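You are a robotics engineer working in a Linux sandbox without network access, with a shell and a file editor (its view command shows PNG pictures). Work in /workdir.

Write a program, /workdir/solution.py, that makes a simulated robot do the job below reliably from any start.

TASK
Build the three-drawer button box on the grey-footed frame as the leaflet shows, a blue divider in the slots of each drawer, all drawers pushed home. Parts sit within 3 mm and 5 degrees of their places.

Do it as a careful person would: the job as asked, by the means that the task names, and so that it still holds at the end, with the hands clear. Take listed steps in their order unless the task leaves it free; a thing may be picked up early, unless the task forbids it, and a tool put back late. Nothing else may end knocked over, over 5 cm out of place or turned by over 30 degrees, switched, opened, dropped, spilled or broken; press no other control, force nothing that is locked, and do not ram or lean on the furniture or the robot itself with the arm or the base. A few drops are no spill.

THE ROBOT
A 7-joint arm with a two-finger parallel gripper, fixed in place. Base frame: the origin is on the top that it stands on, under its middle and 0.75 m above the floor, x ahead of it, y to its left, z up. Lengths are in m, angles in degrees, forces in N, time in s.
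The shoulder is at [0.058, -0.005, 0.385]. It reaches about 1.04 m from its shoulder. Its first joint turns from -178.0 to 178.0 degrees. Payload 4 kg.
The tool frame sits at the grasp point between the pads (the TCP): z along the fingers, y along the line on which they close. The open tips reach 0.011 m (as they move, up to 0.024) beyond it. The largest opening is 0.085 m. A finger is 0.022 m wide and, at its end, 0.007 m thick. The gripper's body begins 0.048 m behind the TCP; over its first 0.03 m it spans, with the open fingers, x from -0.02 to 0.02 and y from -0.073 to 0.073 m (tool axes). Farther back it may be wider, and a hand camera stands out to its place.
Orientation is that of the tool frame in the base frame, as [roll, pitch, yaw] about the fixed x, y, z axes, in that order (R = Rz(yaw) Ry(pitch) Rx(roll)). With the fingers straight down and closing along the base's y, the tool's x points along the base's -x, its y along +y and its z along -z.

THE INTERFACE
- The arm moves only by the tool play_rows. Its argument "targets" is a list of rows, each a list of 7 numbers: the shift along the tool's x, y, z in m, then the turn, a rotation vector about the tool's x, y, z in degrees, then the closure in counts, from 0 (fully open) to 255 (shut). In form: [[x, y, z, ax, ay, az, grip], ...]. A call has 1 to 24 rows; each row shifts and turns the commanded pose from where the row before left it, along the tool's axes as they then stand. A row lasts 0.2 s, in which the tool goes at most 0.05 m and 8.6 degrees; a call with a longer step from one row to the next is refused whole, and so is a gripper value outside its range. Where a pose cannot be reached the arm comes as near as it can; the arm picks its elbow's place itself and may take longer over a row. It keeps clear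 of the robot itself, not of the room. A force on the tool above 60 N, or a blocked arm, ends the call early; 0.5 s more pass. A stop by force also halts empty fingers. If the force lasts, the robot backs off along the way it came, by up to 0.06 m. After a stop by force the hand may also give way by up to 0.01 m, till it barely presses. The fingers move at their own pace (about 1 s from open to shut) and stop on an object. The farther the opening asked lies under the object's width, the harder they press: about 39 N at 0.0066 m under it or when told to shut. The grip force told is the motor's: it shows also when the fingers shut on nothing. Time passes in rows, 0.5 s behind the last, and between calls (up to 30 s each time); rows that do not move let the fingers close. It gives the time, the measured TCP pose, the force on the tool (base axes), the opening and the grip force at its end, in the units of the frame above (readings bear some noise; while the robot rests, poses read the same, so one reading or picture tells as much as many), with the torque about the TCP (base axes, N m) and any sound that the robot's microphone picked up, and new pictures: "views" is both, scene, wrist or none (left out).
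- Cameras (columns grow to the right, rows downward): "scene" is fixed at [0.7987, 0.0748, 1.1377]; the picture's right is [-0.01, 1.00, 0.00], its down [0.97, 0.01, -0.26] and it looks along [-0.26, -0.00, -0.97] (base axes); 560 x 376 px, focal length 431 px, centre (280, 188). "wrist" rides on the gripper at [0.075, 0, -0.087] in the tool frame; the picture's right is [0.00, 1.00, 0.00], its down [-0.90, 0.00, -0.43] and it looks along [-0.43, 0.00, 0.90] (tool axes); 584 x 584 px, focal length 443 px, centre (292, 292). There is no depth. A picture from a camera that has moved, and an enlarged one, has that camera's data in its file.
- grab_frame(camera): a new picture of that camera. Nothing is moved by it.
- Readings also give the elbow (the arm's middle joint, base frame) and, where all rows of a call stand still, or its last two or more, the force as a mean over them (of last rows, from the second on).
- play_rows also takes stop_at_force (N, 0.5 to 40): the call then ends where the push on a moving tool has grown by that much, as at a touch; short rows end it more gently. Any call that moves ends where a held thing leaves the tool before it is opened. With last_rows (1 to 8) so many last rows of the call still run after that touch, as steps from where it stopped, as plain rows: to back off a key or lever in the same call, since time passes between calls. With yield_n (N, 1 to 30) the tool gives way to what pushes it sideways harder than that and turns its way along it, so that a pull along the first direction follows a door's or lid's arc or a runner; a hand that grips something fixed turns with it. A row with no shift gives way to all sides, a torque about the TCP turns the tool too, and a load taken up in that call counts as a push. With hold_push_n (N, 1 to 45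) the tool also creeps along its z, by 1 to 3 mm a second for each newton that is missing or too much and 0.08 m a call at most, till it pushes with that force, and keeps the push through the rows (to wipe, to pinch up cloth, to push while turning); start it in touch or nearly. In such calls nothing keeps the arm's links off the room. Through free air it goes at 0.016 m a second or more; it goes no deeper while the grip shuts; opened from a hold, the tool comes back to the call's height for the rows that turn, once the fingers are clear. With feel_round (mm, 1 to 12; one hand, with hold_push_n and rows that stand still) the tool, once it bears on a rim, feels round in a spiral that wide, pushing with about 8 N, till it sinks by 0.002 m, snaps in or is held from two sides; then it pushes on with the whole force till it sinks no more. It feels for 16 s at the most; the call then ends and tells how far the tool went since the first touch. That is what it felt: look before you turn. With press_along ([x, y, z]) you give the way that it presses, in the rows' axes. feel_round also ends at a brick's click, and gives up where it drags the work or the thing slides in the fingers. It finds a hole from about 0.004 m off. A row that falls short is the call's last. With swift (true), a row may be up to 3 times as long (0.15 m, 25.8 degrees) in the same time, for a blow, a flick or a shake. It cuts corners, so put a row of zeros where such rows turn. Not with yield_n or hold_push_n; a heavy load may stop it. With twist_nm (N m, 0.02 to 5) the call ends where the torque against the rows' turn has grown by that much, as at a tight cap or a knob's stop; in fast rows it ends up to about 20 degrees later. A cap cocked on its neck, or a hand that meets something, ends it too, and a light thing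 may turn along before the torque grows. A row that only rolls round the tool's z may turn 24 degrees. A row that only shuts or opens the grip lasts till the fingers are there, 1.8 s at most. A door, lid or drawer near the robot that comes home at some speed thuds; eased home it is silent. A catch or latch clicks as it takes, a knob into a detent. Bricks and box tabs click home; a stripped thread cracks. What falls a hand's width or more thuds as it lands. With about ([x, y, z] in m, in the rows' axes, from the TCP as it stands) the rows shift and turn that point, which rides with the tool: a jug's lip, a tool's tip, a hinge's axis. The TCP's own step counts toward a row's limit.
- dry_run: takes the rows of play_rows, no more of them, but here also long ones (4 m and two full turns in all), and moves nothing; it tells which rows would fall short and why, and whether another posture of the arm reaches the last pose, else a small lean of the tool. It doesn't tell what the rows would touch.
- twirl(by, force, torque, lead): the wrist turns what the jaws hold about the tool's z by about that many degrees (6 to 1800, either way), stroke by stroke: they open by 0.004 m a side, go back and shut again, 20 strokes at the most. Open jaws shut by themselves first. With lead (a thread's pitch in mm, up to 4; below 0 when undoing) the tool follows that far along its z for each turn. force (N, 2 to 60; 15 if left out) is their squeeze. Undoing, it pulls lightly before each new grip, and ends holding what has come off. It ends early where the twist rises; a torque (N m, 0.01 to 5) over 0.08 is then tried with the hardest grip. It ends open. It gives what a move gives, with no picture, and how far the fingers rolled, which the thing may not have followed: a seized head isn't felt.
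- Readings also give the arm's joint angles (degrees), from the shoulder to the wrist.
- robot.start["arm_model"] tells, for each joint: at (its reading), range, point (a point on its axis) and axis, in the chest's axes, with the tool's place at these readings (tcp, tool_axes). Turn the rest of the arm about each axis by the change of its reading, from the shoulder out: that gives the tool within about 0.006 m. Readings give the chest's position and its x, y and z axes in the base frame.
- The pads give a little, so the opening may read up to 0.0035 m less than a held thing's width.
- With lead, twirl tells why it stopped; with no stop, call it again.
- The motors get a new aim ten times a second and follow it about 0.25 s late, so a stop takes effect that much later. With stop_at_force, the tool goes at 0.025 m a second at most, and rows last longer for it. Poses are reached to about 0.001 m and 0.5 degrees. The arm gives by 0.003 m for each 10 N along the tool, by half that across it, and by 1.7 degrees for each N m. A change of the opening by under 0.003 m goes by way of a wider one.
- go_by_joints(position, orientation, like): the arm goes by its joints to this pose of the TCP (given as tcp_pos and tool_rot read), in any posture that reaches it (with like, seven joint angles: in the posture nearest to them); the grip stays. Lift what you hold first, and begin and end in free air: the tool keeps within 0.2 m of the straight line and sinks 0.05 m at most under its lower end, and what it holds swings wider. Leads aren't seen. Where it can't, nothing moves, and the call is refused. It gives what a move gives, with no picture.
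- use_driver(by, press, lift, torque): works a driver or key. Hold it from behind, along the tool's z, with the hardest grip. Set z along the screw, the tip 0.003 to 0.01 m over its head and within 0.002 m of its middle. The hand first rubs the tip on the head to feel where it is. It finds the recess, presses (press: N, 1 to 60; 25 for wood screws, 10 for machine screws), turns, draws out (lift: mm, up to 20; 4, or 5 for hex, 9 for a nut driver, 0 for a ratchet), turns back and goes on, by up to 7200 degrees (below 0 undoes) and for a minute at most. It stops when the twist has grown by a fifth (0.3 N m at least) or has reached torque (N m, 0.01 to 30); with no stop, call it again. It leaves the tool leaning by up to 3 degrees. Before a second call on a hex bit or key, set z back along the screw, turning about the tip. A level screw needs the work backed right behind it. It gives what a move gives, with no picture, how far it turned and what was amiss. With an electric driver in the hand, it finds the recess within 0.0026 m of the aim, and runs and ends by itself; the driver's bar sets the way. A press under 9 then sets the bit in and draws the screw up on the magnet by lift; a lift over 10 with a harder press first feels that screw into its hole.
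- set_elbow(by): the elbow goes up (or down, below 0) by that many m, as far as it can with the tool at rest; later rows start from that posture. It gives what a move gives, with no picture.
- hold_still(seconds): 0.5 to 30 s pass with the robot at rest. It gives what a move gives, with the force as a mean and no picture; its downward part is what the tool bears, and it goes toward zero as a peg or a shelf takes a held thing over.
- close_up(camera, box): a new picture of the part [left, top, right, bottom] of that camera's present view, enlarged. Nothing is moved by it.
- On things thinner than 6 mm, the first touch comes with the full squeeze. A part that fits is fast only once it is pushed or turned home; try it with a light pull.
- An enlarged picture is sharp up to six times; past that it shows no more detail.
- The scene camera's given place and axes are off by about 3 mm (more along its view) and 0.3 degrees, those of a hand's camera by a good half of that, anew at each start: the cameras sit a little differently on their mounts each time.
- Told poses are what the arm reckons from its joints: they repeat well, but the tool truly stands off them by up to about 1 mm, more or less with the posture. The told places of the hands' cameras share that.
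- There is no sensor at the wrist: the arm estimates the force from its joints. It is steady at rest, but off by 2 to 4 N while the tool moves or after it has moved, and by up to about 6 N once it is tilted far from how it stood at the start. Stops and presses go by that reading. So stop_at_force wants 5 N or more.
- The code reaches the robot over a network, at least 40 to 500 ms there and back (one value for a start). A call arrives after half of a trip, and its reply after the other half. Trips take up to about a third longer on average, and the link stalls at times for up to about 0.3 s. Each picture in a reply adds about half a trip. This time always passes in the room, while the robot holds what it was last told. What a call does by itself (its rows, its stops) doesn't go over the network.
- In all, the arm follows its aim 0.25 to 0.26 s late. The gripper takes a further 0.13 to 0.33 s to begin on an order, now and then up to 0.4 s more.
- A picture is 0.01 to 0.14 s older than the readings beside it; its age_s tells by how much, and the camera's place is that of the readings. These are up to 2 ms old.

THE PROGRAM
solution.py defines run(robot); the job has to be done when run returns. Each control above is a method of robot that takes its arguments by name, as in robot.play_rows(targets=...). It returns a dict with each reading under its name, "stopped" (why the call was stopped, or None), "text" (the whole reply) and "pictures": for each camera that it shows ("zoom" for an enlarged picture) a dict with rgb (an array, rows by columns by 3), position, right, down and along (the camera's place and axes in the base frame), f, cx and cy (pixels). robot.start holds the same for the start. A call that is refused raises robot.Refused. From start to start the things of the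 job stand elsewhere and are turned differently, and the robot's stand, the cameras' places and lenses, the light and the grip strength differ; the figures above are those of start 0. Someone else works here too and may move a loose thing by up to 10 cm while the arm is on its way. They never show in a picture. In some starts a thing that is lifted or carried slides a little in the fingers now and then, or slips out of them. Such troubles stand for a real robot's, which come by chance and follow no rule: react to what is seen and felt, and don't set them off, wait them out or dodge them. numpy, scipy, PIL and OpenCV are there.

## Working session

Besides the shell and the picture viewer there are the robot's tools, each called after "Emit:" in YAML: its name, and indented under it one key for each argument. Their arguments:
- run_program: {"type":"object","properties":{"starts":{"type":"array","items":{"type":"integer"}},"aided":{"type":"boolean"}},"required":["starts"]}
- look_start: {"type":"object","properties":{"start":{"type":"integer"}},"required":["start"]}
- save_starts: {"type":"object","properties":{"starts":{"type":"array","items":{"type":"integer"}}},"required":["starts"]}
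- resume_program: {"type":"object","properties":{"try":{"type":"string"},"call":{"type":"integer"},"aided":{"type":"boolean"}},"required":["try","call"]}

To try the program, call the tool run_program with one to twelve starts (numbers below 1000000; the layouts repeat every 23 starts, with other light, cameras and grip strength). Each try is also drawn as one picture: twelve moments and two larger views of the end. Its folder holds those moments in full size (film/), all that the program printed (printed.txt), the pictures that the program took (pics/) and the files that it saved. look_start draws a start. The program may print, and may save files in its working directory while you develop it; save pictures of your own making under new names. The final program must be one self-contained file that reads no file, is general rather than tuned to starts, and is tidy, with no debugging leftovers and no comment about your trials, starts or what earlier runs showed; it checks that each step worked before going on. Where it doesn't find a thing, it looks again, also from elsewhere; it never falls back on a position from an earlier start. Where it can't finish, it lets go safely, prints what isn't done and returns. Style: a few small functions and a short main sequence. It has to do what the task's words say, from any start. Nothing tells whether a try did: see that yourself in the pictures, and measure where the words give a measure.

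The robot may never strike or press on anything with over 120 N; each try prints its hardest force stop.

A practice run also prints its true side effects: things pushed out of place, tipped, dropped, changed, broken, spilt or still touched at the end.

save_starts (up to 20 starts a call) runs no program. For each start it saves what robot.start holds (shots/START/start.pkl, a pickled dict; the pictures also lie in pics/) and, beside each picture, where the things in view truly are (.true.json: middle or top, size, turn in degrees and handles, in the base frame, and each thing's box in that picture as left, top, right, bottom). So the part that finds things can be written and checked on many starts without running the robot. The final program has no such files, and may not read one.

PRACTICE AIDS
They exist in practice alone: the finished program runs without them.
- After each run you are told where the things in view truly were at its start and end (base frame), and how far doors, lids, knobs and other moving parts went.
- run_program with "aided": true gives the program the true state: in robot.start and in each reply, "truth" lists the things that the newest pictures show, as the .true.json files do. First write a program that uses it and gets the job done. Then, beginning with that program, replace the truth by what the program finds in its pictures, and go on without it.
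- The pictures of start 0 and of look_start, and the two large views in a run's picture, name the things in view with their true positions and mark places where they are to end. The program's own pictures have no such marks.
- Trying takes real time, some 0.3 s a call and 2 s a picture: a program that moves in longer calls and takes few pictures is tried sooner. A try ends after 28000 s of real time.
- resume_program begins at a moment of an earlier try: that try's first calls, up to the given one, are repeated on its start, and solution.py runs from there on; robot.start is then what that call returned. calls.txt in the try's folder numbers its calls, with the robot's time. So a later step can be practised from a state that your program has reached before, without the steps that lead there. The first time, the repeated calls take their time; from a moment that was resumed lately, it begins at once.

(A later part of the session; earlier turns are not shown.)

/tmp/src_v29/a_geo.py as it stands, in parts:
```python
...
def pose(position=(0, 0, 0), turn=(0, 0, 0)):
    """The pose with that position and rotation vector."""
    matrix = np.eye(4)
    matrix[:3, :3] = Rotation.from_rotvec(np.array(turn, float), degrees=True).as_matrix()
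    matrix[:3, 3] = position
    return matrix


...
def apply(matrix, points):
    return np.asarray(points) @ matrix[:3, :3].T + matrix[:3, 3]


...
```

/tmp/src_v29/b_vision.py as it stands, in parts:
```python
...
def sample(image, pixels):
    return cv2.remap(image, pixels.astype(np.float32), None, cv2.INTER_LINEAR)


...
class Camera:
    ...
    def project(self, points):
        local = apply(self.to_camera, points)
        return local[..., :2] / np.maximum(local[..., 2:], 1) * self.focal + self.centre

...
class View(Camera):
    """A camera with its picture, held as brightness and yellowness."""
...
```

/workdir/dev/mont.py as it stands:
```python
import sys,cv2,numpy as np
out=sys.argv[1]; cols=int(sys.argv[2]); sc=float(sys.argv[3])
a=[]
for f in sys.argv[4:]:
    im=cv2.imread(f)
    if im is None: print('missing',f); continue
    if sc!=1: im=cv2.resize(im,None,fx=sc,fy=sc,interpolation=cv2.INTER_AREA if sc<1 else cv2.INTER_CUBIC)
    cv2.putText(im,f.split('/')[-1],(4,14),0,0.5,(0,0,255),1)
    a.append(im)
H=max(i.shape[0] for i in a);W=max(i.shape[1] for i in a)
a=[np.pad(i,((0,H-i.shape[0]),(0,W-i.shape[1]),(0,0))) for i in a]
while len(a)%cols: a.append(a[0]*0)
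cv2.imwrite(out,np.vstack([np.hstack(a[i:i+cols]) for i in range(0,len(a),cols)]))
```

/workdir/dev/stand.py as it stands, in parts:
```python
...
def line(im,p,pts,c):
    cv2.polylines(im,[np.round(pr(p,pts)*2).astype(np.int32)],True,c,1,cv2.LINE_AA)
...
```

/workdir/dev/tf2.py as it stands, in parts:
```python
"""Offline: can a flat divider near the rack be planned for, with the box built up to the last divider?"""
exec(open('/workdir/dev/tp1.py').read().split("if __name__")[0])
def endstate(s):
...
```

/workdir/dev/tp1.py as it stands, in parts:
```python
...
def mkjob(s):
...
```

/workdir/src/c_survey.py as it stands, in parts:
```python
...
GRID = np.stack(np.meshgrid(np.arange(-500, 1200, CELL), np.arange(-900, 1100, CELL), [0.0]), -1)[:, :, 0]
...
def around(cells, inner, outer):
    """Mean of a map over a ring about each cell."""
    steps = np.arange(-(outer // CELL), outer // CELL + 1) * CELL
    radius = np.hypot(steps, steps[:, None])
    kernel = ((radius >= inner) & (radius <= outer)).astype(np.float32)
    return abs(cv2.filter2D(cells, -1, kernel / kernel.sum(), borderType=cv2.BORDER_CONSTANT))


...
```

View /workdir/runs/033_start19/film.png

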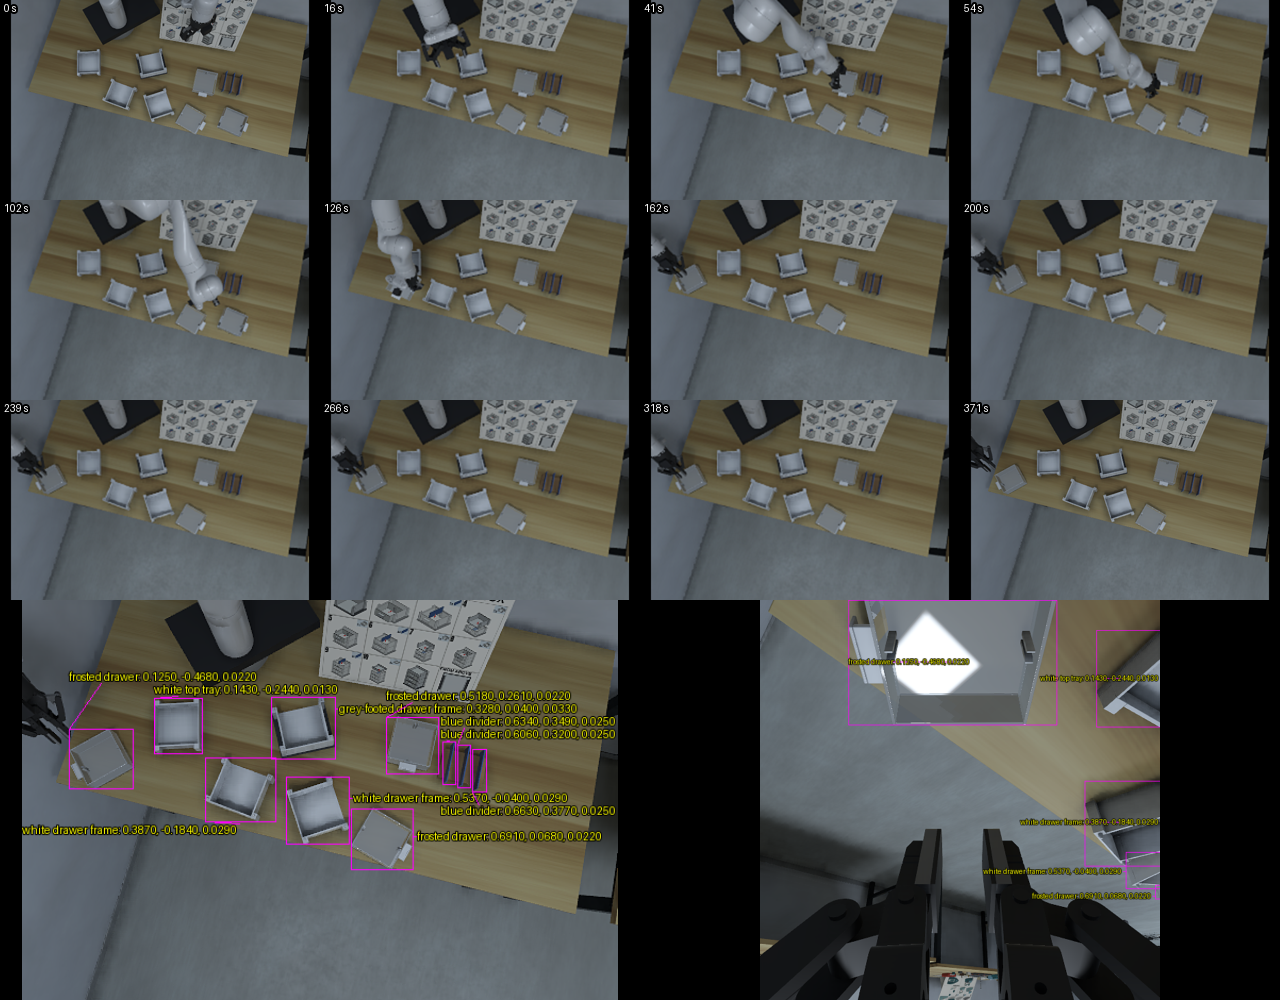

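```bash
cd /workdir && head -30 runs/033_start19/calls.txt; ls shots/19 shots/19/*; cat shots/19/pics/*scene*.true.json | head -120
```

```text
1 1.4 s play_rows
2 9.1 s go_by_joints
3 10.0 s play_rows
4 10.9 s close_up
5 12.7 s close_up
6 14.2 s close_up
7 16.1 s close_up
8 18.1 s close_up
9 20.0 s close_up
10 22.0 s close_up
11 24.4 s close_up
12 34.4 s play_rows
13 36.7 s play_rows
14 39.0 s play_rows
15 40.8 s play_rows
16 43.2 s set_elbow
17 44.5 s play_rows
18 45.5 s play_rows
19 48.0 s play_rows
20 49.6 s set_elbow
21 51.8 s play_rows
22 53.7 s play_rows
23 55.2 s play_rows
24 56.5 s play_rows
25 57.6 s play_rows
26 59.8 s play_rows
27 63.1 s set_elbow
28 64.4 s play_rows
29 65.3 s play_rows
30 65.7 s close_up
shots/19/start.pkl

shots/19:
pics
start.pkl

shots/19/pics:
000_scene.json
000_scene.png
000_scene.true.json
000_wrist.json
000_wrist.png
000_wrist.true.json
{"time_s": 0.0, "things": [{"name": "grey-footed drawer frame", "centre": [0.328, 0.04, 0.033], "size": [0.148, 0.124, 0.066], "yaw": -108.0, "tilt": 0, "foot_top_z": [0.0, 0.066], "box": [234, 91, 294, 149]}, {"name": "white drawer frame", "centre": [0.537, -0.04, 0.029], "size": [0.14, 0.12, 0.058], "yaw": 167.0, "tilt": 0, "foot_top_z": [0.0, 0.058], "box": [248, 166, 307, 229]}, {"name": "white drawer frame", "centre": [0.387, -0.184, 0.029], "size": [0.14, 0.12, 0.058], "yaw": -141.0, "tilt": 0, "foot_top_z": [0.0, 0.058], "box": [172, 148, 238, 208]}, {"name": "white top tray", "centre": [0.143, -0.244, 0.013], "size": [0.14, 0.12, 0.026], "yaw": 152.0, "tilt": 0, "foot_top_z": [0.0, 0.026], "box": [124, 92, 169, 144]}, {"name": "frosted drawer", "centre": [0.564, 0.224, 0.022], "size": [0.11, 0.134, 0.043], "yaw": 46.0, "tilt": 0, "foot_top_z": [0.0, 0.043], "box": [340, 129, 389, 183]}, {"name":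 "blue divider", "centre": [0.606, 0.32, 0.025], "size": [0.003, 0.109, 0.038], "yaw": 45.0, "tilt": 0, "foot_top_z": [0.006, 0.044], "box": [395, 133, 407, 173]}, {"name": "frosted drawer", "centre": [0.691, 0.068, 0.022], "size": [0.11, 0.134, 0.043], "yaw": 118.0, "tilt": 0, "foot_top_z": [0.0, 0.043], "box": [309, 196, 367, 253]}, {"name": "blue divider", "centre": [0.634, 0.349, 0.025], "size": [0.003, 0.109, 0.038], "yaw": 45.0, "tilt": 0, "foot_top_z": [0.006, 0.044], "box": [409, 136, 421, 176]}, {"name": "frosted drawer", "centre": [0.811, 0.244, 0.022], "size": [0.11, 0.134, 0.043], "yaw": 125.0, "tilt": 0, "foot_top_z": [0.0, 0.043], "box": [387, 201, 446, 257]}, {"name": "blue divider", "centre": [0.663, 0.377, 0.025], "size": [0.003, 0.109, 0.038], "yaw": 45.0, "tilt": 0, "foot_top_z": [0.006, 0.044], "box": [423, 140, 436, 180]}, {"name": "leaflet", "centre": [0.281, 0.377, 0.133], "size": [0.42, 0.193, 0.265], "yaw": 48.0, "tilt": 0, "foot_top_z": [0.0, 0.265], "box": [279, 0, 463, 97]}]}
```

```bash
cd /workdir && python3 dev/mont.py /tmp/m127.png 4 0.7 $(for i in $(seq 0 11); do echo shots/$i/pics/000_scene.png; done) && python3 dev/mont.py /tmp/m128.png 4 0.7 $(for i in $(seq 12 22); do echo shots/$i/pics/000_scene.png; done)
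```

```text
(no output)
```

View /tmp/m127.png

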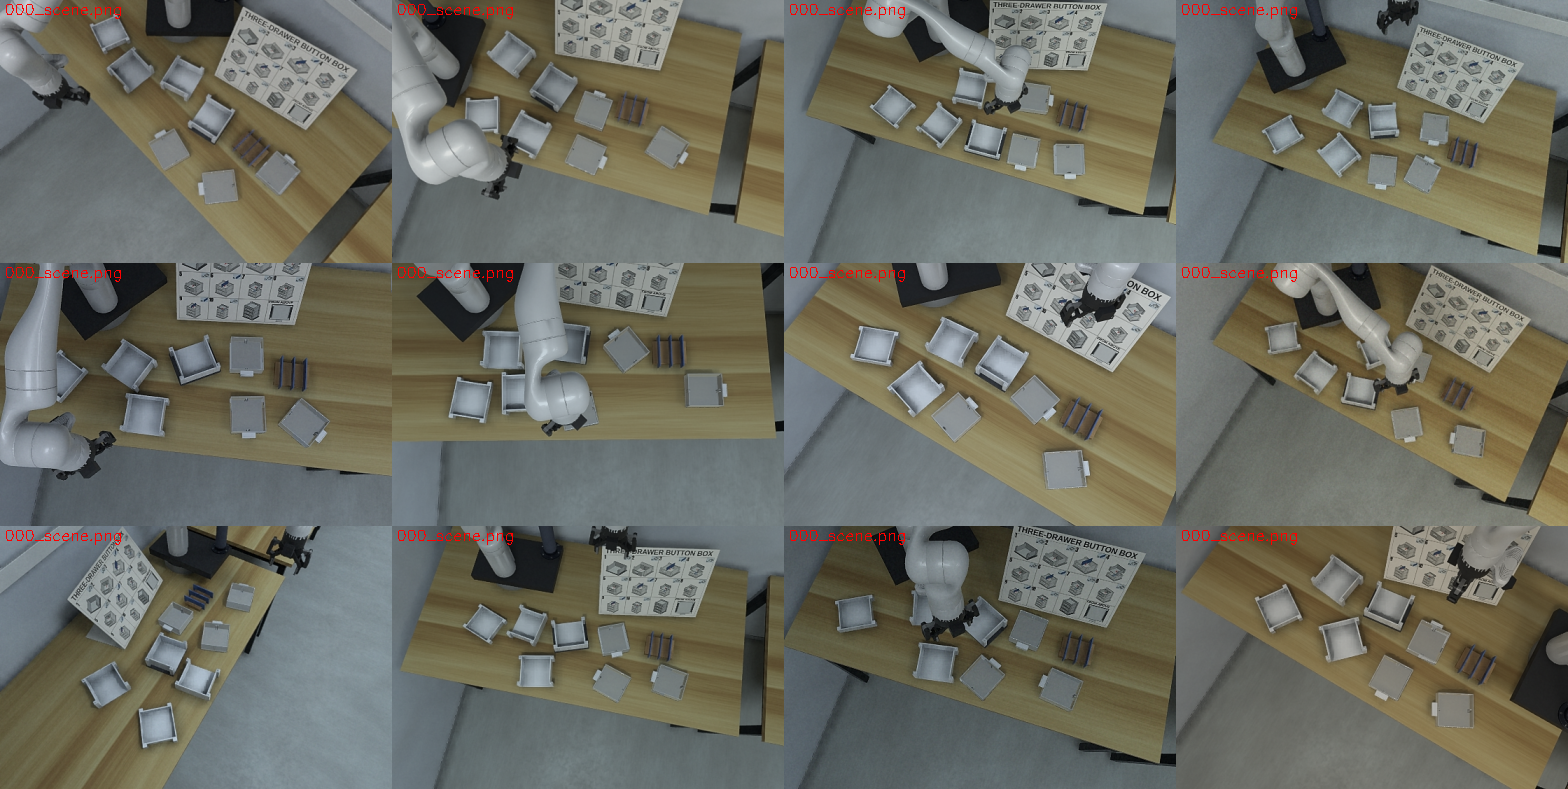

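View /tmp/m128.png

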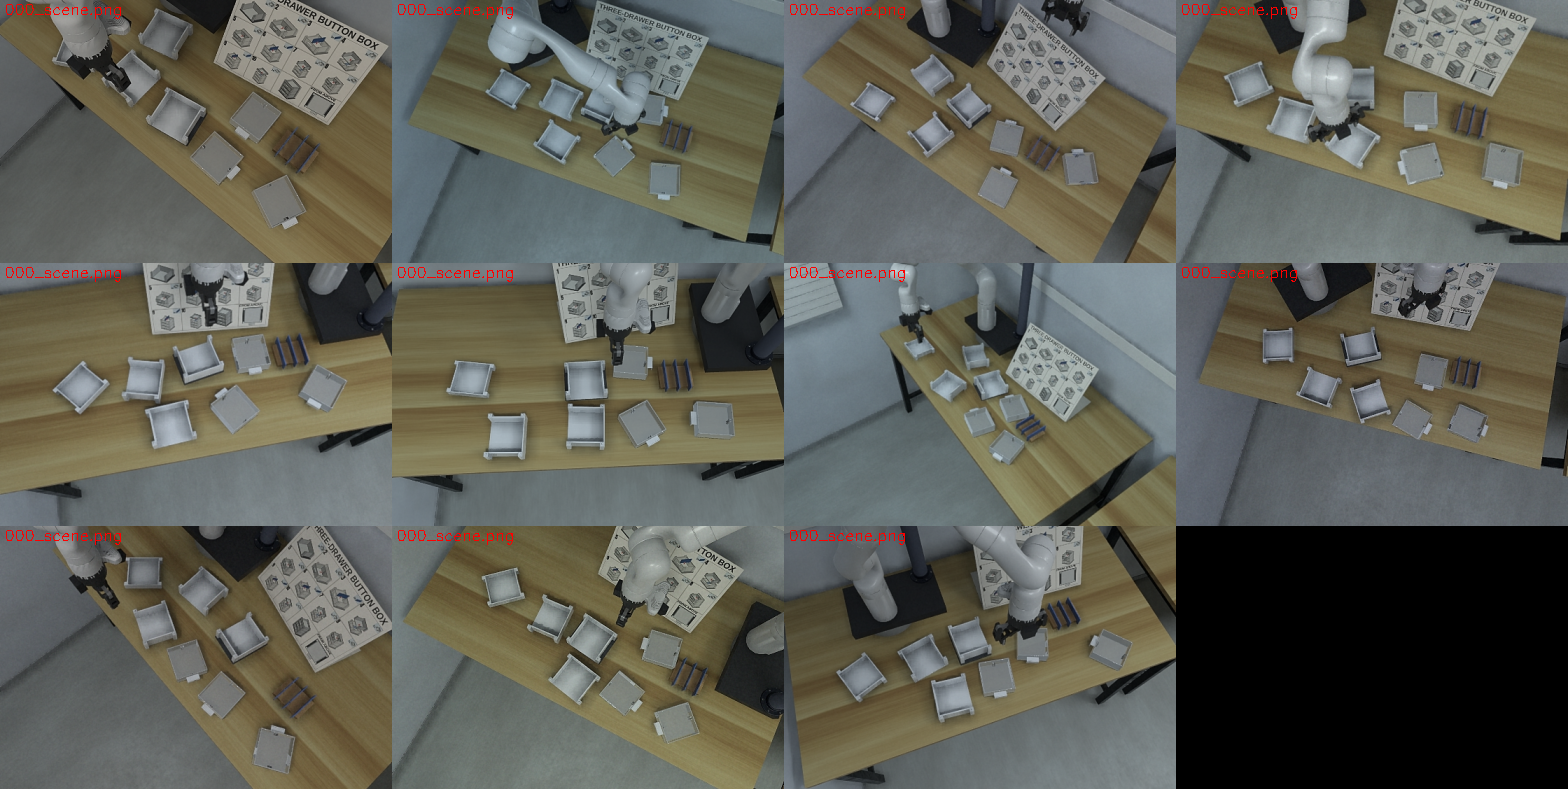

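```bash
cd /workdir && cat dev/load.py dev/replay.py dev/tp1.py | head -120; cat dev/sub.py; cat dev/tf3.py
```

```text
import glob,pickle,json,time,sys
for _f in sorted(glob.glob('/workdir/src/*.py')): exec(compile(open(_f).read(),_f,'exec'))
np.set_printoptions(suppress=True,precision=1,linewidth=200)
KN={'grey-footed drawer frame':'base','white drawer frame':'frame','white top tray':'tray','frosted drawer':'drawer','blue divider':'divider'}
"""Replays the survey offline on the pictures of an earlier run."""
import pickle, sys
exec(open('/workdir/dev/load.py').read())
def load(run):
    start, log = pickle.load(open(f'/workdir/runs/{run}/log.pkl','rb'))
    views=[]; arm=None
    class R: pass
    last=start; rb=R(); rb.start=start; arm=Arm(rb); mount=arm.mount
    for name,kw,r in log:
        if isinstance(r,dict) and 'tcp_pos' in r: last=r
        if isinstance(r,dict) and r.get('pictures'):
            for k,p in r['pictures'].items():
                r=last
                cam = kw.get('camera',k)
                tool = pose(1000*np.array(r['tcp_pos'])); tool[:3,:3]=Rotation.from_euler('xyz',r['tool_rot'],degrees=True).as_matrix()
                where = tool@mount
                if cam=='scene':
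                    where = pose(1000*np.asarray(p['position'])); where[:3,:3]=Rotation.from_matrix(np.array([p['right'],p['down'],p['along']]).T).as_matrix()
                views.append((p,where,tool,1000*r['gripper_width'],cam,arm.levels[cam]))
    return start, log, views
def getview(views,n):
    p,where,tool,w,cam,lv=views[n-1]; v=View(p,where,[hand(tool,w)],lv); v.rgb=p['rgb']; v.tool=tool; v.width=w; return v
def draw(v,things,name,others=()):
    c=cv2.resize(v.rgb[...,::-1],None,fx=1.5,fy=1.5,interpolation=cv2.INTER_CUBIC)
    for t in things:
        px,nm,_=v.sight(t,pose(),others)
        if len(px)==0: continue
        miss,ct=v.nearest_edges(px,nm,2)
        for p,ok in zip(px,(abs(miss)<1)&(ct>0.015)):
            cv2.circle(c,tuple(np.round((p*1.5+.25)*4).astype(int)),4,(0,255,0) if ok else (0,0,255),-1,cv2.LINE_AA,2)
    cv2.imwrite(name,c)
def ps(T): return f"{T[:3,3]} yaw {heading(T[:3,0]):.2f} tilt {np.degrees(T[2,0]):.2f},{np.degrees(T[2,1]):.2f}"
np.set_printoptions(suppress=True, precision=1, linewidth=200)
def fileview(path):
    j=json.load(open(path+'.json')); rgb=cv2.imread(path+'.png')[...,::-1].copy(); j['rgb']=rgb
    where = pose(1000*np.asarray(j['position'])); where[:3,:3]=Rotation.from_matrix(np.array([j['right'],j['down'],j['along']]).T).as_matrix()
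    tool=where@inv(MOUNT); v=View(j,where,[hand(tool,3)]); v.rgb=rgb; v.tool=tool; return v
def plot(series,lo,hi,h=200,sx=2):
    c=np.full((h,len(series[0])*sx,3),255,np.uint8)
    for y in np.arange(np.ceil(lo*5)/5,hi,0.2): cv2.line(c,(0,int((hi-y)/(hi-lo)*h)),(c.shape[1],int((hi-y)/(hi-lo)*h)),(0,0,0) if abs(y)<1e-6 else (225,225,225))
    for x in range(0,len(series[0]),50): cv2.line(c,(x*sx,0),(x*sx,h),(225,225,225))
    for s,col in zip(series,[(255,0,0),(0,0,255),(0,160,0),(0,140,255)]):
        cv2.polylines(c,[np.c_[np.arange(len(s))*sx,(hi-np.array(s))/(hi-lo)*h].astype(np.int32)],False,col)
    return c
exec(open('dev/load.py').read())
class Rb: pass
def mkjob(s):
    d=pickle.load(open(f'shots/{s}/start.pkl','rb')); rb=Rb(); rb.start=d
    job=Job(rb); p=d['pictures']['scene']
    w=pose(1000*np.asarray(p['position'])); w[:3,:3]=Rotation.from_matrix(np.array([p['right'],p['down'],p['along']]).T).as_matrix()
    v=View(p,w); job.fixed['leaflet']=find_leaflet(v).grown(8); job.wood=table_maps(v,0)[0]
    for t in json.load(open(f'shots/{s}/pics/000_scene.true.json'))['things']:
        k=KN.get(t['name'])
        if not k: continue
        P=pose((t['centre'][0]*1000,t['centre'][1]*1000,0),(0,0,t['yaw']))@pose({'base':(0,-2,8),'drawer':(0,9,0),'divider':(0,0,6)}.get(k,(0,0,0)))
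        if k=='base': job.stack=[Thing(k,P)]; job.box_seen=True
        else: job.loose.append(Thing(k,P))
    dv=[t for t in job.loose if t.kind=='divider']
    job.fixed['rack']=Thing('rack',raised(dv[1].pose,-6))
    job.fixed['wall']=wall_behind(job.fixed['leaflet'],job.fixed['rack'])
    return job
def lean(g): return round(np.degrees(np.arcsin(g[2,0])))
def desc(p):
    g=p.grasp; roll=g.roll; l=lean(g.closed)
    return f'{p.cost:.1f}'+(f' L{l}' if l else '')+(f' R{roll:.0f}' if roll>1 else '')+(f' p{p.target.pull}' if 0<p.target.pull<30 else '')
def sim(job):
    out=[]
    for kind in STEPS:
        p=direct_plan(job,kind); pre=''
        if p.cost==np.inf:
            q=detour_plan(job,kind)
            if q.cost<np.inf:
                pre=f'[move {q.part.kind} {desc(q)} to {q.target.seat[:2,3]}] '; q.part.pose=q.target.seat; p=direct_plan(job,kind)
        if p.cost==np.inf: p=Plan(0,[t for t in job.loose if t.kind==kind][0],None,targets_for(job,kind)[0]); out.append(f'{kind[:3]} ***NONE***')
        else: out.append(f'{pre}{kind[:3]} {desc(p)}')
        cell=norm((GRID-p.part.middle)[...,:2],axis=2)<100; job.wood=np.where(cell,1,job.wood).astype(np.float32)
        job.forget(p.part); p.part.pose=goal_of(p.target); job.stack.append(p.part)
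    return out
if __name__=='__main__':
    t0=time.time(); print({k:len(grasps(k)) for k in WALLS},time.time()-t0)
    for s in map(int,sys.argv[1:]):
        job=mkjob(s); t0=time.time()
        print(s,' | '.join(sim(job)),f'{time.time()-t0:.1f}s')
def sub(path, old, new, count=1):
    s=open(path).read(); assert old in s, (path, old); open(path,'w').write(s.replace(old,new,count))
A,B,C,D,E_,F=['/workdir/src/'+n for n in ('a_geo.py','b_vision.py','c_survey.py','d_arm.py','e_plan.py','f_job.py')]
G='/workdir/dev/debug.py'
"""Offline: plan chains (with drags) from saved states or for random flat dividers."""
exec(open("/workdir/dev/tf2.py").read().rsplit("if __name__",1)[0])
def fromstate(run,n):
    start,_=pickle.load(open(f'/workdir/runs/{run}/log.pkl','rb')); rb=Rb(); rb.start=start; job=Job(rb)
    st=pickle.load(open(f'/workdir/runs/{run}/state{n}.pkl','rb'))[0]
    st.update(loose=[Thing(*t) for t in st['loose']], stack=[Thing(*t) for t in st['stack']], fixed={k: Thing(*t) for k, t in st['fixed'].items()}, dropped=st['dropped'] and Thing(*st['dropped']))
    vars(job).update(st); return job
def chain2(job,d):
    out=[]
    for _ in range(6):
        p=choose_plan(job,'divider')
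        if p.part is None:
            try: press,shift=drag_for(job,d)
            except Trouble: return out+['NONE']
            out.append(f'drag {shift[:2]} lean {np.degrees(np.arccos(-press[2,2])):.0f}'); d.pose=d.resting((d.middle+shift)*(1,1,0)).pose; continue
        out.append(('S' if p.grasp.dip else 'W' if p.grasp.width>3 else p.part.kind)+' '+desc(p))
        if p.target.host is not None: return out
        p.part.pose=raised(p.target.seat,-4.5*(p.grasp.width>3))
    return out+['LOOP']
if __name__=='__main__':
  if '_' in sys.argv[1]:
    job=fromstate(sys.argv[1],sys.argv[2]); d=[t for t in job.loose if t.kind=='divider'][0]; t0=time.time(); print(d.middle, chain2(job,d),time.time()-t0)
  else:
   for s in map(int,sys.argv[1:]):
    job,d=endstate(s); rack=job.fixed['rack']; rng=np.random.default_rng(s); t0=time.time()
    for k in range(4):
        while True:
            if k<1: xy=rng.uniform(-1,1,2)*(55,35)
            elif k<2: xy=rng.uniform(-1,1,2)*(130,110)
            else: xy=apply(inv(rack.pose),rack.middle+rng.uniform(.1,1)*(job.stack[0].middle-rack.middle)+rng.normal(0,50,3))[:2]
            yaw=rng.normal(0,25+40*(k>1))+180*rng.integers(2)
            d.pose=rack.pose@d.at(spin(yaw)@pose(turn=(0,rng.choice([90,-90]),0))).resting((*xy,18*(k<1))).pose
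            if k<1 or d.gap(job.things(d))>1: break
        print(s,f'r {norm((d.middle-SHOULDER)[:2]):.0f} z {d.middle[2]:.0f}',' | '.join(chain2(job,d)),f'{time.time()-t0:.1f}s',flush=True); t0=time.time()
```

```bash
cd /workdir && cat dev/debug.py dev/sab.py dev/xr.py dev/sum.sh
```

```text
# ================= DEBUG LAYER (development builds only) =================
import pickle as _pk, time as _tm, sys as _sy
np.set_printoptions(suppress=True, precision=1, linewidth=200)
_S = {'n': 0, 'clock': 0, 'calls': 0, 't0': _tm.time(), 'log': [], 'job': None}
def _p(*a): print(f"[{_S['clock']:6.1f} c{_S['calls']}]", *a)
def _ps(T):
    return f"{T[:3,3]} yaw {heading(T[:3,0]):.2f} tilt {np.degrees(T[2,0]):.2f},{np.degrees(T[2,1]):.2f}"
class _Proxy:
    def __init__(s, r): s._r = r; s.start = r.start; s.Refused = r.Refused
    def __getattr__(s, name):
        f = getattr(s._r, name)
        def g(**kw):
            _S['calls'] += 1
            try: r = f(**kw)
            except s.Refused as e:
                _p('REFUSED', name, str(e)[:200]); _S['log'].append((name, kw, e.args)); raise
            _S['log'].append((name, kw, r)); _S['clock'] = r.get('clock', _S['clock']); _S['last'] = r
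            if r.get('stopped'): _p('   STOP', r['stopped'][:60], r.get('force'), r.get('tcp_pos'), r.get('joint angles'))
            extra = [l for l in r['text'].split('\n') if any(w in l.lower() for w in ('sound', 'heard', 'thud', 'click', 'short', 'leant', 'out of reach')) and name != 'set_elbow']
            if name == 'set_elbow': _p('   elbow', r['joint angles'])
            if extra: _p('   TEXT', extra)
            return r
        return g
_view0 = Arm.view
def _view(self, camera, box=None):
    v = _view0(self, camera, box); r = _S['last']['pictures']
    _S['n'] += 1; v.n = _S['n']; v.canvas = cv2.resize((r['zoom'] if box else r[camera])['rgb'][..., ::-1], None, fx=1.5, fy=1.5, interpolation=cv2.INTER_CUBIC)
    if not _S.get('quiet'): cv2.imwrite(f'v{v.n:03d}.jpg', v.canvas)
    return v
Arm.view = _view
def _draw(view, t, others):
    px, nm, _ = view.sight(t, pose(), others)
    if len(px) and not _S.get('quiet'):
        miss, c = view.nearest_edges(px, nm, 2)
        for p, ok in zip(px, (abs(miss) < 1) & (c > 0.015)):
            cv2.circle(view.canvas, tuple(np.round((p * 1.5 + .25) * 4).astype(int)), 4, (0, 255, 0) if ok else (0, 0, 255), -1, cv2.LINE_AA, 2)
        cv2.imwrite(f'v{view.n:03d}.jpg', view.canvas)
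    return len(px)
_locate0, _identify0 = locate, identify
def locate(view, thing, reach, others=(), slack=RESTING, pivot=None):
    t = _locate0(view, thing, reach, others, slack, pivot)
    who = _sy._getframe(1).f_code.co_name
    if who not in ('__init__', 'identify', 'slid_box', 'in_hand', '<listcomp>', '<genexpr>', 'refresh_drawer', 'settled') and (t.share > 0 or who != 'refresh'):
        n = _draw(view, t, others) if who != 'refresh' or t.share > GOOD else t.count
        if who != 'refresh' or n > 60 and (thing in _S['job'].stack or norm(offset(thing.pose, t.pose)[:3]) > 7 and t.share > GOOD):
            d = offset(thing.pose, t.pose) if pivot is None else offset(pivot, t.pose @ inv(thing.pose) @ pivot)
            _p(f'   v{view.n} {who} {t.kind} share {t.share:.2f} n {n:.0f} d {d[:3]} {np.round(d[3:],2).tolist()}', _ps(t.pose) if who != 'look' else '')
    return t
def identify(view, spot, rests, others=(), reach=30):
    t = _identify0(view, spot, rests, others, reach); n = _draw(view, t, others)
    _p(f'   v{view.n} identify {t.kind} share {t.share:.2f} surplus {t.surplus:.0f} blue {blueness(view, t):.2f} n {n}', _ps(t.pose)); return t
_in_hand0 = in_hand
def in_hand(view, held, tool, others):
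    try: t = _in_hand0(view, held, tool, others)
    except Slid:
        _draw(view, held, others); _p(f'   v{view.n} in_hand {held.kind} TOO FAR'); raise
    n = _draw(view, t, others); d = offset(tool, t.pose @ inv(held.pose) @ tool)
    _p(f'   v{view.n} in_hand {t.kind} share {t.share:.2f} n {n} d {d[:3]} {np.round(d[3:],2).tolist()}', 'SLID' if abs(d[[0,2,4]]).max() > .2 else '', strip_marks(view, tool) if t.kind == 'divider' else ''); return t
_ease0 = Arm.ease
def _ease(self, *a, **k):
    goal = a[-1]; d0 = offset(self.tool, goal); r = _ease0(self, *a, **k)
    d = offset(self.tool, goal); _p(f"   ease {norm(d0[:3]):.0f} left {goal[:3,3]-self.tool[:3,3]} {d[3:]} F {_S['last']['force']}"); return r
Arm.ease = _ease
def _trace(name, show):
    f = globals()[name]
    def g(job, *a, **k):
        _S['job'] = job; _p(name, show(job, *a, **k)); return f(job, *a, **k)
    globals()[name] = g
_trace('fetch', lambda j, p: f"{p.part.kind} {_ps(p.part.pose)} at {p.grasp.closed[:3,3]} down {(p.part.pose @ p.grasp.opened)[:3,2]} roll {p.grasp.roll} w {p.grasp.width} dip {p.grasp.dip} cost {p.cost:.1f} joints {j.arm.joints}" + (f' DETOUR to {_ps(goal_of(p.target))}' if p.target.host not in j.stack else ''))
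_trace('insert', lambda j, t: f"{j.held.kind} pull {t.pull} misses {j.misses} w {j.arm.width:.1f} joints {j.arm.joints}")
_trace('let_go', lambda j, w: f"{_ps(w)} joints {j.arm.joints} ideal {posture(j.arm.tool)}")
_trace('survey', lambda j: dict(j.missing()))
_trace('park', lambda j, *a: a)
_trace('drag', lambda j, t: f'{t.middle} up {t.pose[2,:3]} along {heading(t.pose[:3,1]):.0f}')
_trace('set_down', lambda j: f'w {j.arm.width:.1f}')
_trace('recover', lambda j, put_back: f'put_back {put_back} w {j.arm.width:.1f}')
_settled0 = settled
def settled(view, thing, others):
    _p(f'   v{view.n} free {thing.kind} share {thing.share:.2f} surplus {thing.surplus:.0f} mid {thing.middle} up {np.round(thing.pose[2,:3],2).tolist()}')
    t = _settled0(view, thing, others); n = _draw(view, t, ())
    _p(f'   v{view.n} fallen {t.kind} share {t.share:.2f} surplus {t.surplus:.0f} blue {blueness(view, t):.2f} mid {t.middle} low {t.corners[:,2].min():.1f} up {np.round(t.pose[2,:3],2).tolist()}'); return t
_err0 = Thing.error
def _err(self, where):
    e = _err0(self, where); d = offset(where, self.pose); who = _sy._getframe(1).f_code.co_name
    if who not in ('<lambda>', 'in_hand', 'look', 'slid_box', 'slid_divider'): _p(f'   {who} error {self.kind} {e:.1f} {d[:3]} {d[3:]}')
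    return e
Thing.error = _err
_attempt0 = attempt
def attempt(job, kind):
    _S['job'] = job
    if job.held is None and job.stack:
        st = {k: v for k, v in vars(job).items() if k not in ('arm', 'plan', 'rests')}
        def raw(t): return (t.kind, t.pose, t.boxes)
        st.update(loose=[raw(t) for t in job.loose], stack=[raw(t) for t in job.stack], fixed={k: raw(t) for k, t in job.fixed.items()}, dropped=job.dropped and raw(job.dropped))
        _pk.dump((st, job.arm.mount, job.arm.closure, job.arm.lens, job.arm.robot.start['pictures']['scene']), open(f"state{_S['calls']}.pkl", 'wb'))
    _p('attempt', job.done, kind)
    return _attempt0(job, kind)
_run0 = run
def run(robot):
    try: _run0(_Proxy(robot))
    finally:
        _p('END real', round(_tm.time() - _S['t0']), 'done', _S['job'].done if _S['job'] else None)
        if not _S.get('quiet'): _pk.dump((robot.start, _S['log']), open('log.pkl', 'wb'))

# ---- practice only: lets go of chosen parts on the way, to exercise the search and the pick-up of fallen parts
import json as _js
_glide0 = Arm.glide
def _glide(self, path):
    job = _S['job']
    if 'drops' not in _S:
        spec = _js.load(open('/workdir/dev/sab.json'))
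        rng = np.random.default_rng(int(self.robot.start['pictures']['scene']['rgb'].sum()) + spec.get('seed', 0))
        _S['drops'] = {int(s): [int(rng.integers(*spec['rows'][STEPS[s] != 'divider'])) for _ in range(spec.get('repeat', 1))] for group, n in spec['groups'] for s in rng.choice(group, n, replace=False)}
        _p('LET-GO PLAN', _S['drops'])
    if job and job.held is not None and job.plan.target.host in job.stack and _S['drops'].get(job.done):
        n = _S['drops'][job.done].pop(); rows = self.rows([path[0], *path], 45); rows = rows[:min(n, len(rows) - 3)]
        t = [[*map(float, r / [1000, 1000, 1000, 1, 1, 1]), 255 if k < len(rows) - 3 else 225] for k, r in enumerate(rows)]
        self.note(self.robot.play_rows(targets=t)); self.play([STILL])
        _p('LET GO ON PURPOSE', job.held.kind, self.tool[:3, 3]); raise Trouble('let go on purpose')
    _glide0(self, path)
Arm.glide = _glide

# ---- practice only: goes on from a resumed moment
import json as _js
def run(robot):
    spec = _js.load(open('/workdir/dev/resume.json'))
    first = _pk.load(open(f"/workdir/runs/{spec['run']}/log.pkl", 'rb'))[0]
    r = _Proxy(robot); now = robot.start; r.start = first
    job = Job(r); job.arm.note(now); job.arm.closure = spec.get('closure', 255); _S['job'] = job; _S['last'] = now
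    if 'state' in spec:
        st, _, job.arm.closure, _, _ = _pk.load(open(f"/workdir/runs/{spec['run']}/state{spec['state']}.pkl", 'rb'))
        st.update(loose=[Thing(*t) for t in st['loose']], stack=[Thing(*t) for t in st['stack']], fixed={k: Thing(*t) for k, t in st['fixed'].items()}, dropped=st['dropped'] and Thing(*st['dropped']))
        vars(job).update(st)
    else:
        x, y, yaw = spec['base']
        job.stack = [Thing(k, pose()) for k in ['base', *STEPS[:spec['done']]]]; job.box_seen = True
        job.move(job.stack[0], pose((x, y, 8), (0, 0, yaw)))
        x, y, yaw = spec['rack']; job.fixed['rack'] = Thing('rack', pose((x, y, 0), (0, 0, yaw)))
    try:
        if 'pre' in spec: exec(spec['pre'], globals(), {'job': job, 'arm': job.arm})
        recover(job, False)
        build(job)
        job.arm.follow(within_reach(raised(job.arm.tool, 100)))
    finally:
        _p('END real', round(_tm.time() - _S['t0']), 'done', job.done)
        _pk.dump((first, _S['log']), open('log.pkl', 'wb'))
#!/bin/bash
# summary of runs: dev/sum.sh 022
for d in /workdir/runs/$1_*; do echo "== $(basename $d) $(grep END $d/printed.txt | cut -c1-80) elbows $(grep -c '   elbow' $d/printed.txt)"; grep -h "^Step\|LET GO\|^Not done\|DETOUR\|REFUSED\|leant\|out of reach\|Traceback\|Error" $d/printed.txt | sed 's/ joints.*DETOUR/ DETOUR/; s/; the commanded.*//' | cut -c1-230; done
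```

```bash
cd /workdir && cat > dev/tw1.py <<'EOF'
exec(open('/workdir/dev/tp1.py').read().rsplit("if __name__",1)[0])
tiles=[]
for s in range(23):
    job=mkjob(s); W=job.fixed['wall'].pose
    p=job.arm.robot.start['pictures']['scene']
    w=pose(1000*np.asarray(p['position'])); w[:3,:3]=Rotation.from_matrix(np.array([p['right'],p['down'],p['along']]).T).as_matrix()
    v=View(p,w)
    g=np.stack(np.meshgrid(np.arange(-1200,1000,6),np.arange(350,-750,-6),[0.]),-1)[:,:,0]
    im=np.ascontiguousarray(sample(p['rgb'],v.project(apply(W,g)))[...,::-1])
    loc=apply(inv(W),GRID[around(job.wood,0,24)>0.9])
    loc=loc[(loc[:,1]>-600)&(loc[:,1]<200)]
    left=loc[:,0].min()
    parts=np.array([apply(inv(W),t.middle) for t in job.loose+job.stack]); rob=apply(inv(W),(0,0,0))
    print(s,'wood left',round(left),'robot',rob[:2].round(),'parts x',parts[:,0].min().round(),parts[:,0].max().round(),'y',parts[:,1].min().round(),parts[:,1].max().round(),'rack',apply(inv(W),job.fixed['rack'].middle)[:2].round(),'base',apply(inv(W),job.stack[0].middle)[:2].round())
    x=int((left+1200)/6); cv2.line(im,(x,0),(x,200),(0,0,255)); cv2.circle(im,(int((rob[0]+1200)/6),int((350-rob[1])/6)),4,(0,255,0),-1); cv2.putText(im,str(s),(5,15),0,.5,(0,0,255))
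    tiles.append(im)
tiles.append(0*tiles[0])
cv2.imwrite('/tmp/m129.png',np.vstack([np.hstack(tiles[i:i+4]) for i in range(0,24,4)]))
EOF
python3 dev/tw1.py
```

```text
0 wood left -889 robot [-476.  -42.] parts x -629.0 250.0 y -464.0 -230.0 rack [ 119. -244.] base [ -63. -269.]
1 wood left -713 robot [-597. -294.] parts x -389.0 312.0 y -459.0 -154.0 rack [ 148. -246.] base [-161. -241.]
2 wood left -821 robot [-436.  -32.] parts x -500.0 249.0 y -439.0 -206.0 rack [ 209. -234.] base [-101. -430.]
3 wood left -881 robot [-706. -113.] parts x -618.0 179.0 y -457.0 -209.0 rack [ 139. -265.] base [-228. -241.]
4 wood left -818 robot [-484.  -59.] parts x -570.0 261.0 y -456.0 -220.0 rack [ 211. -261.] base [-122. -251.]
5 wood left -795 robot [-501.  -52.] parts x -490.0 311.0 y -459.0 -221.0 rack [ 194. -253.] base [-161. -221.]
6 wood left -837 robot [-514.  -86.] parts x -545.0 221.0 y -480.0 -254.0 rack [ 181. -288.] base [-137. -254.]
7 wood left -905 robot [-577. -151.] parts x -659.0 232.0 y -470.0 -234.0 rack [ 117. -253.] base [-242. -437.]
8 wood left -775 robot [405. -49.] parts x -389.0 309.0 y -460.0 -167.0 rack [ 200. -251.] base [-132. -292.]
9 wood left -943 robot [-619.   40.] parts x -670.0 124.0 y -412.0 -212.0 rack [  76. -212.] base [-302. -235.]
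10 wood left -909 robot [-575.    9.] parts x -704.0 159.0 y -392.0 -183.0 rack [ 120. -192.] base [-239. -192.]
11 wood left -664 robot [516. -96.] parts x -435.0 301.0 y -445.0 -221.0 rack [ 261. -248.] base [-100. -221.]
12 wood left -835 robot [-463.   68.] parts x -574.0 237.0 y -360.0 -132.0 rack [ 182. -184.] base [-168. -332.]
13 wood left -782 robot [-454.  -33.] parts x -468.0 280.0 y -423.0 -161.0 rack [ 241. -234.] base [ -82. -203.]
14 wood left -833 robot [-453.    8.] parts x -505.0 336.0 y -457.0 -207.0 rack [ 192. -244.] base [-163. -248.]
15 wood left -886 robot [-547.  -17.] parts x -635.0 281.0 y -420.0 -219.0 rack [ 149. -219.] base [-262. -220.]
16 wood left -728 robot [452. -17.] parts x -484.0 306.0 y -403.0 -195.0 rack [ 247. -219.] base [ -79. -195.]
17 wood left -787 robot [393. -68.] parts x -527.0 279.0 y -463.0 -210.0 rack [ 188. -270.] base [-128. -277.]
18 wood left -847 robot [-499.   34.] parts x -639.0 186.0 y -401.0 -169.0 rack [ 146. -218.] base [-171. -222.]
19 wood left -796 robot [-474.  -52.] parts x -545.0 272.0 y -492.0 -253.0 rack [ 221. -253.] base [-214. -255.]
20 wood left -784 robot [-452.   -4.] parts x -521.0 264.0 y -450.0 -227.0 rack [ 193. -256.] base [ -77. -246.]
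21 wood left -725 robot [455. -57.] parts x -518.0 290.0 y -456.0 -213.0 rack [ 250. -259.] base [-122. -293.]
22 wood left -959 robot [-579.   50.] parts x -729.0 160.0 y -393.0 -191.0 rack [  66. -202.] base [-318. -191.]
```

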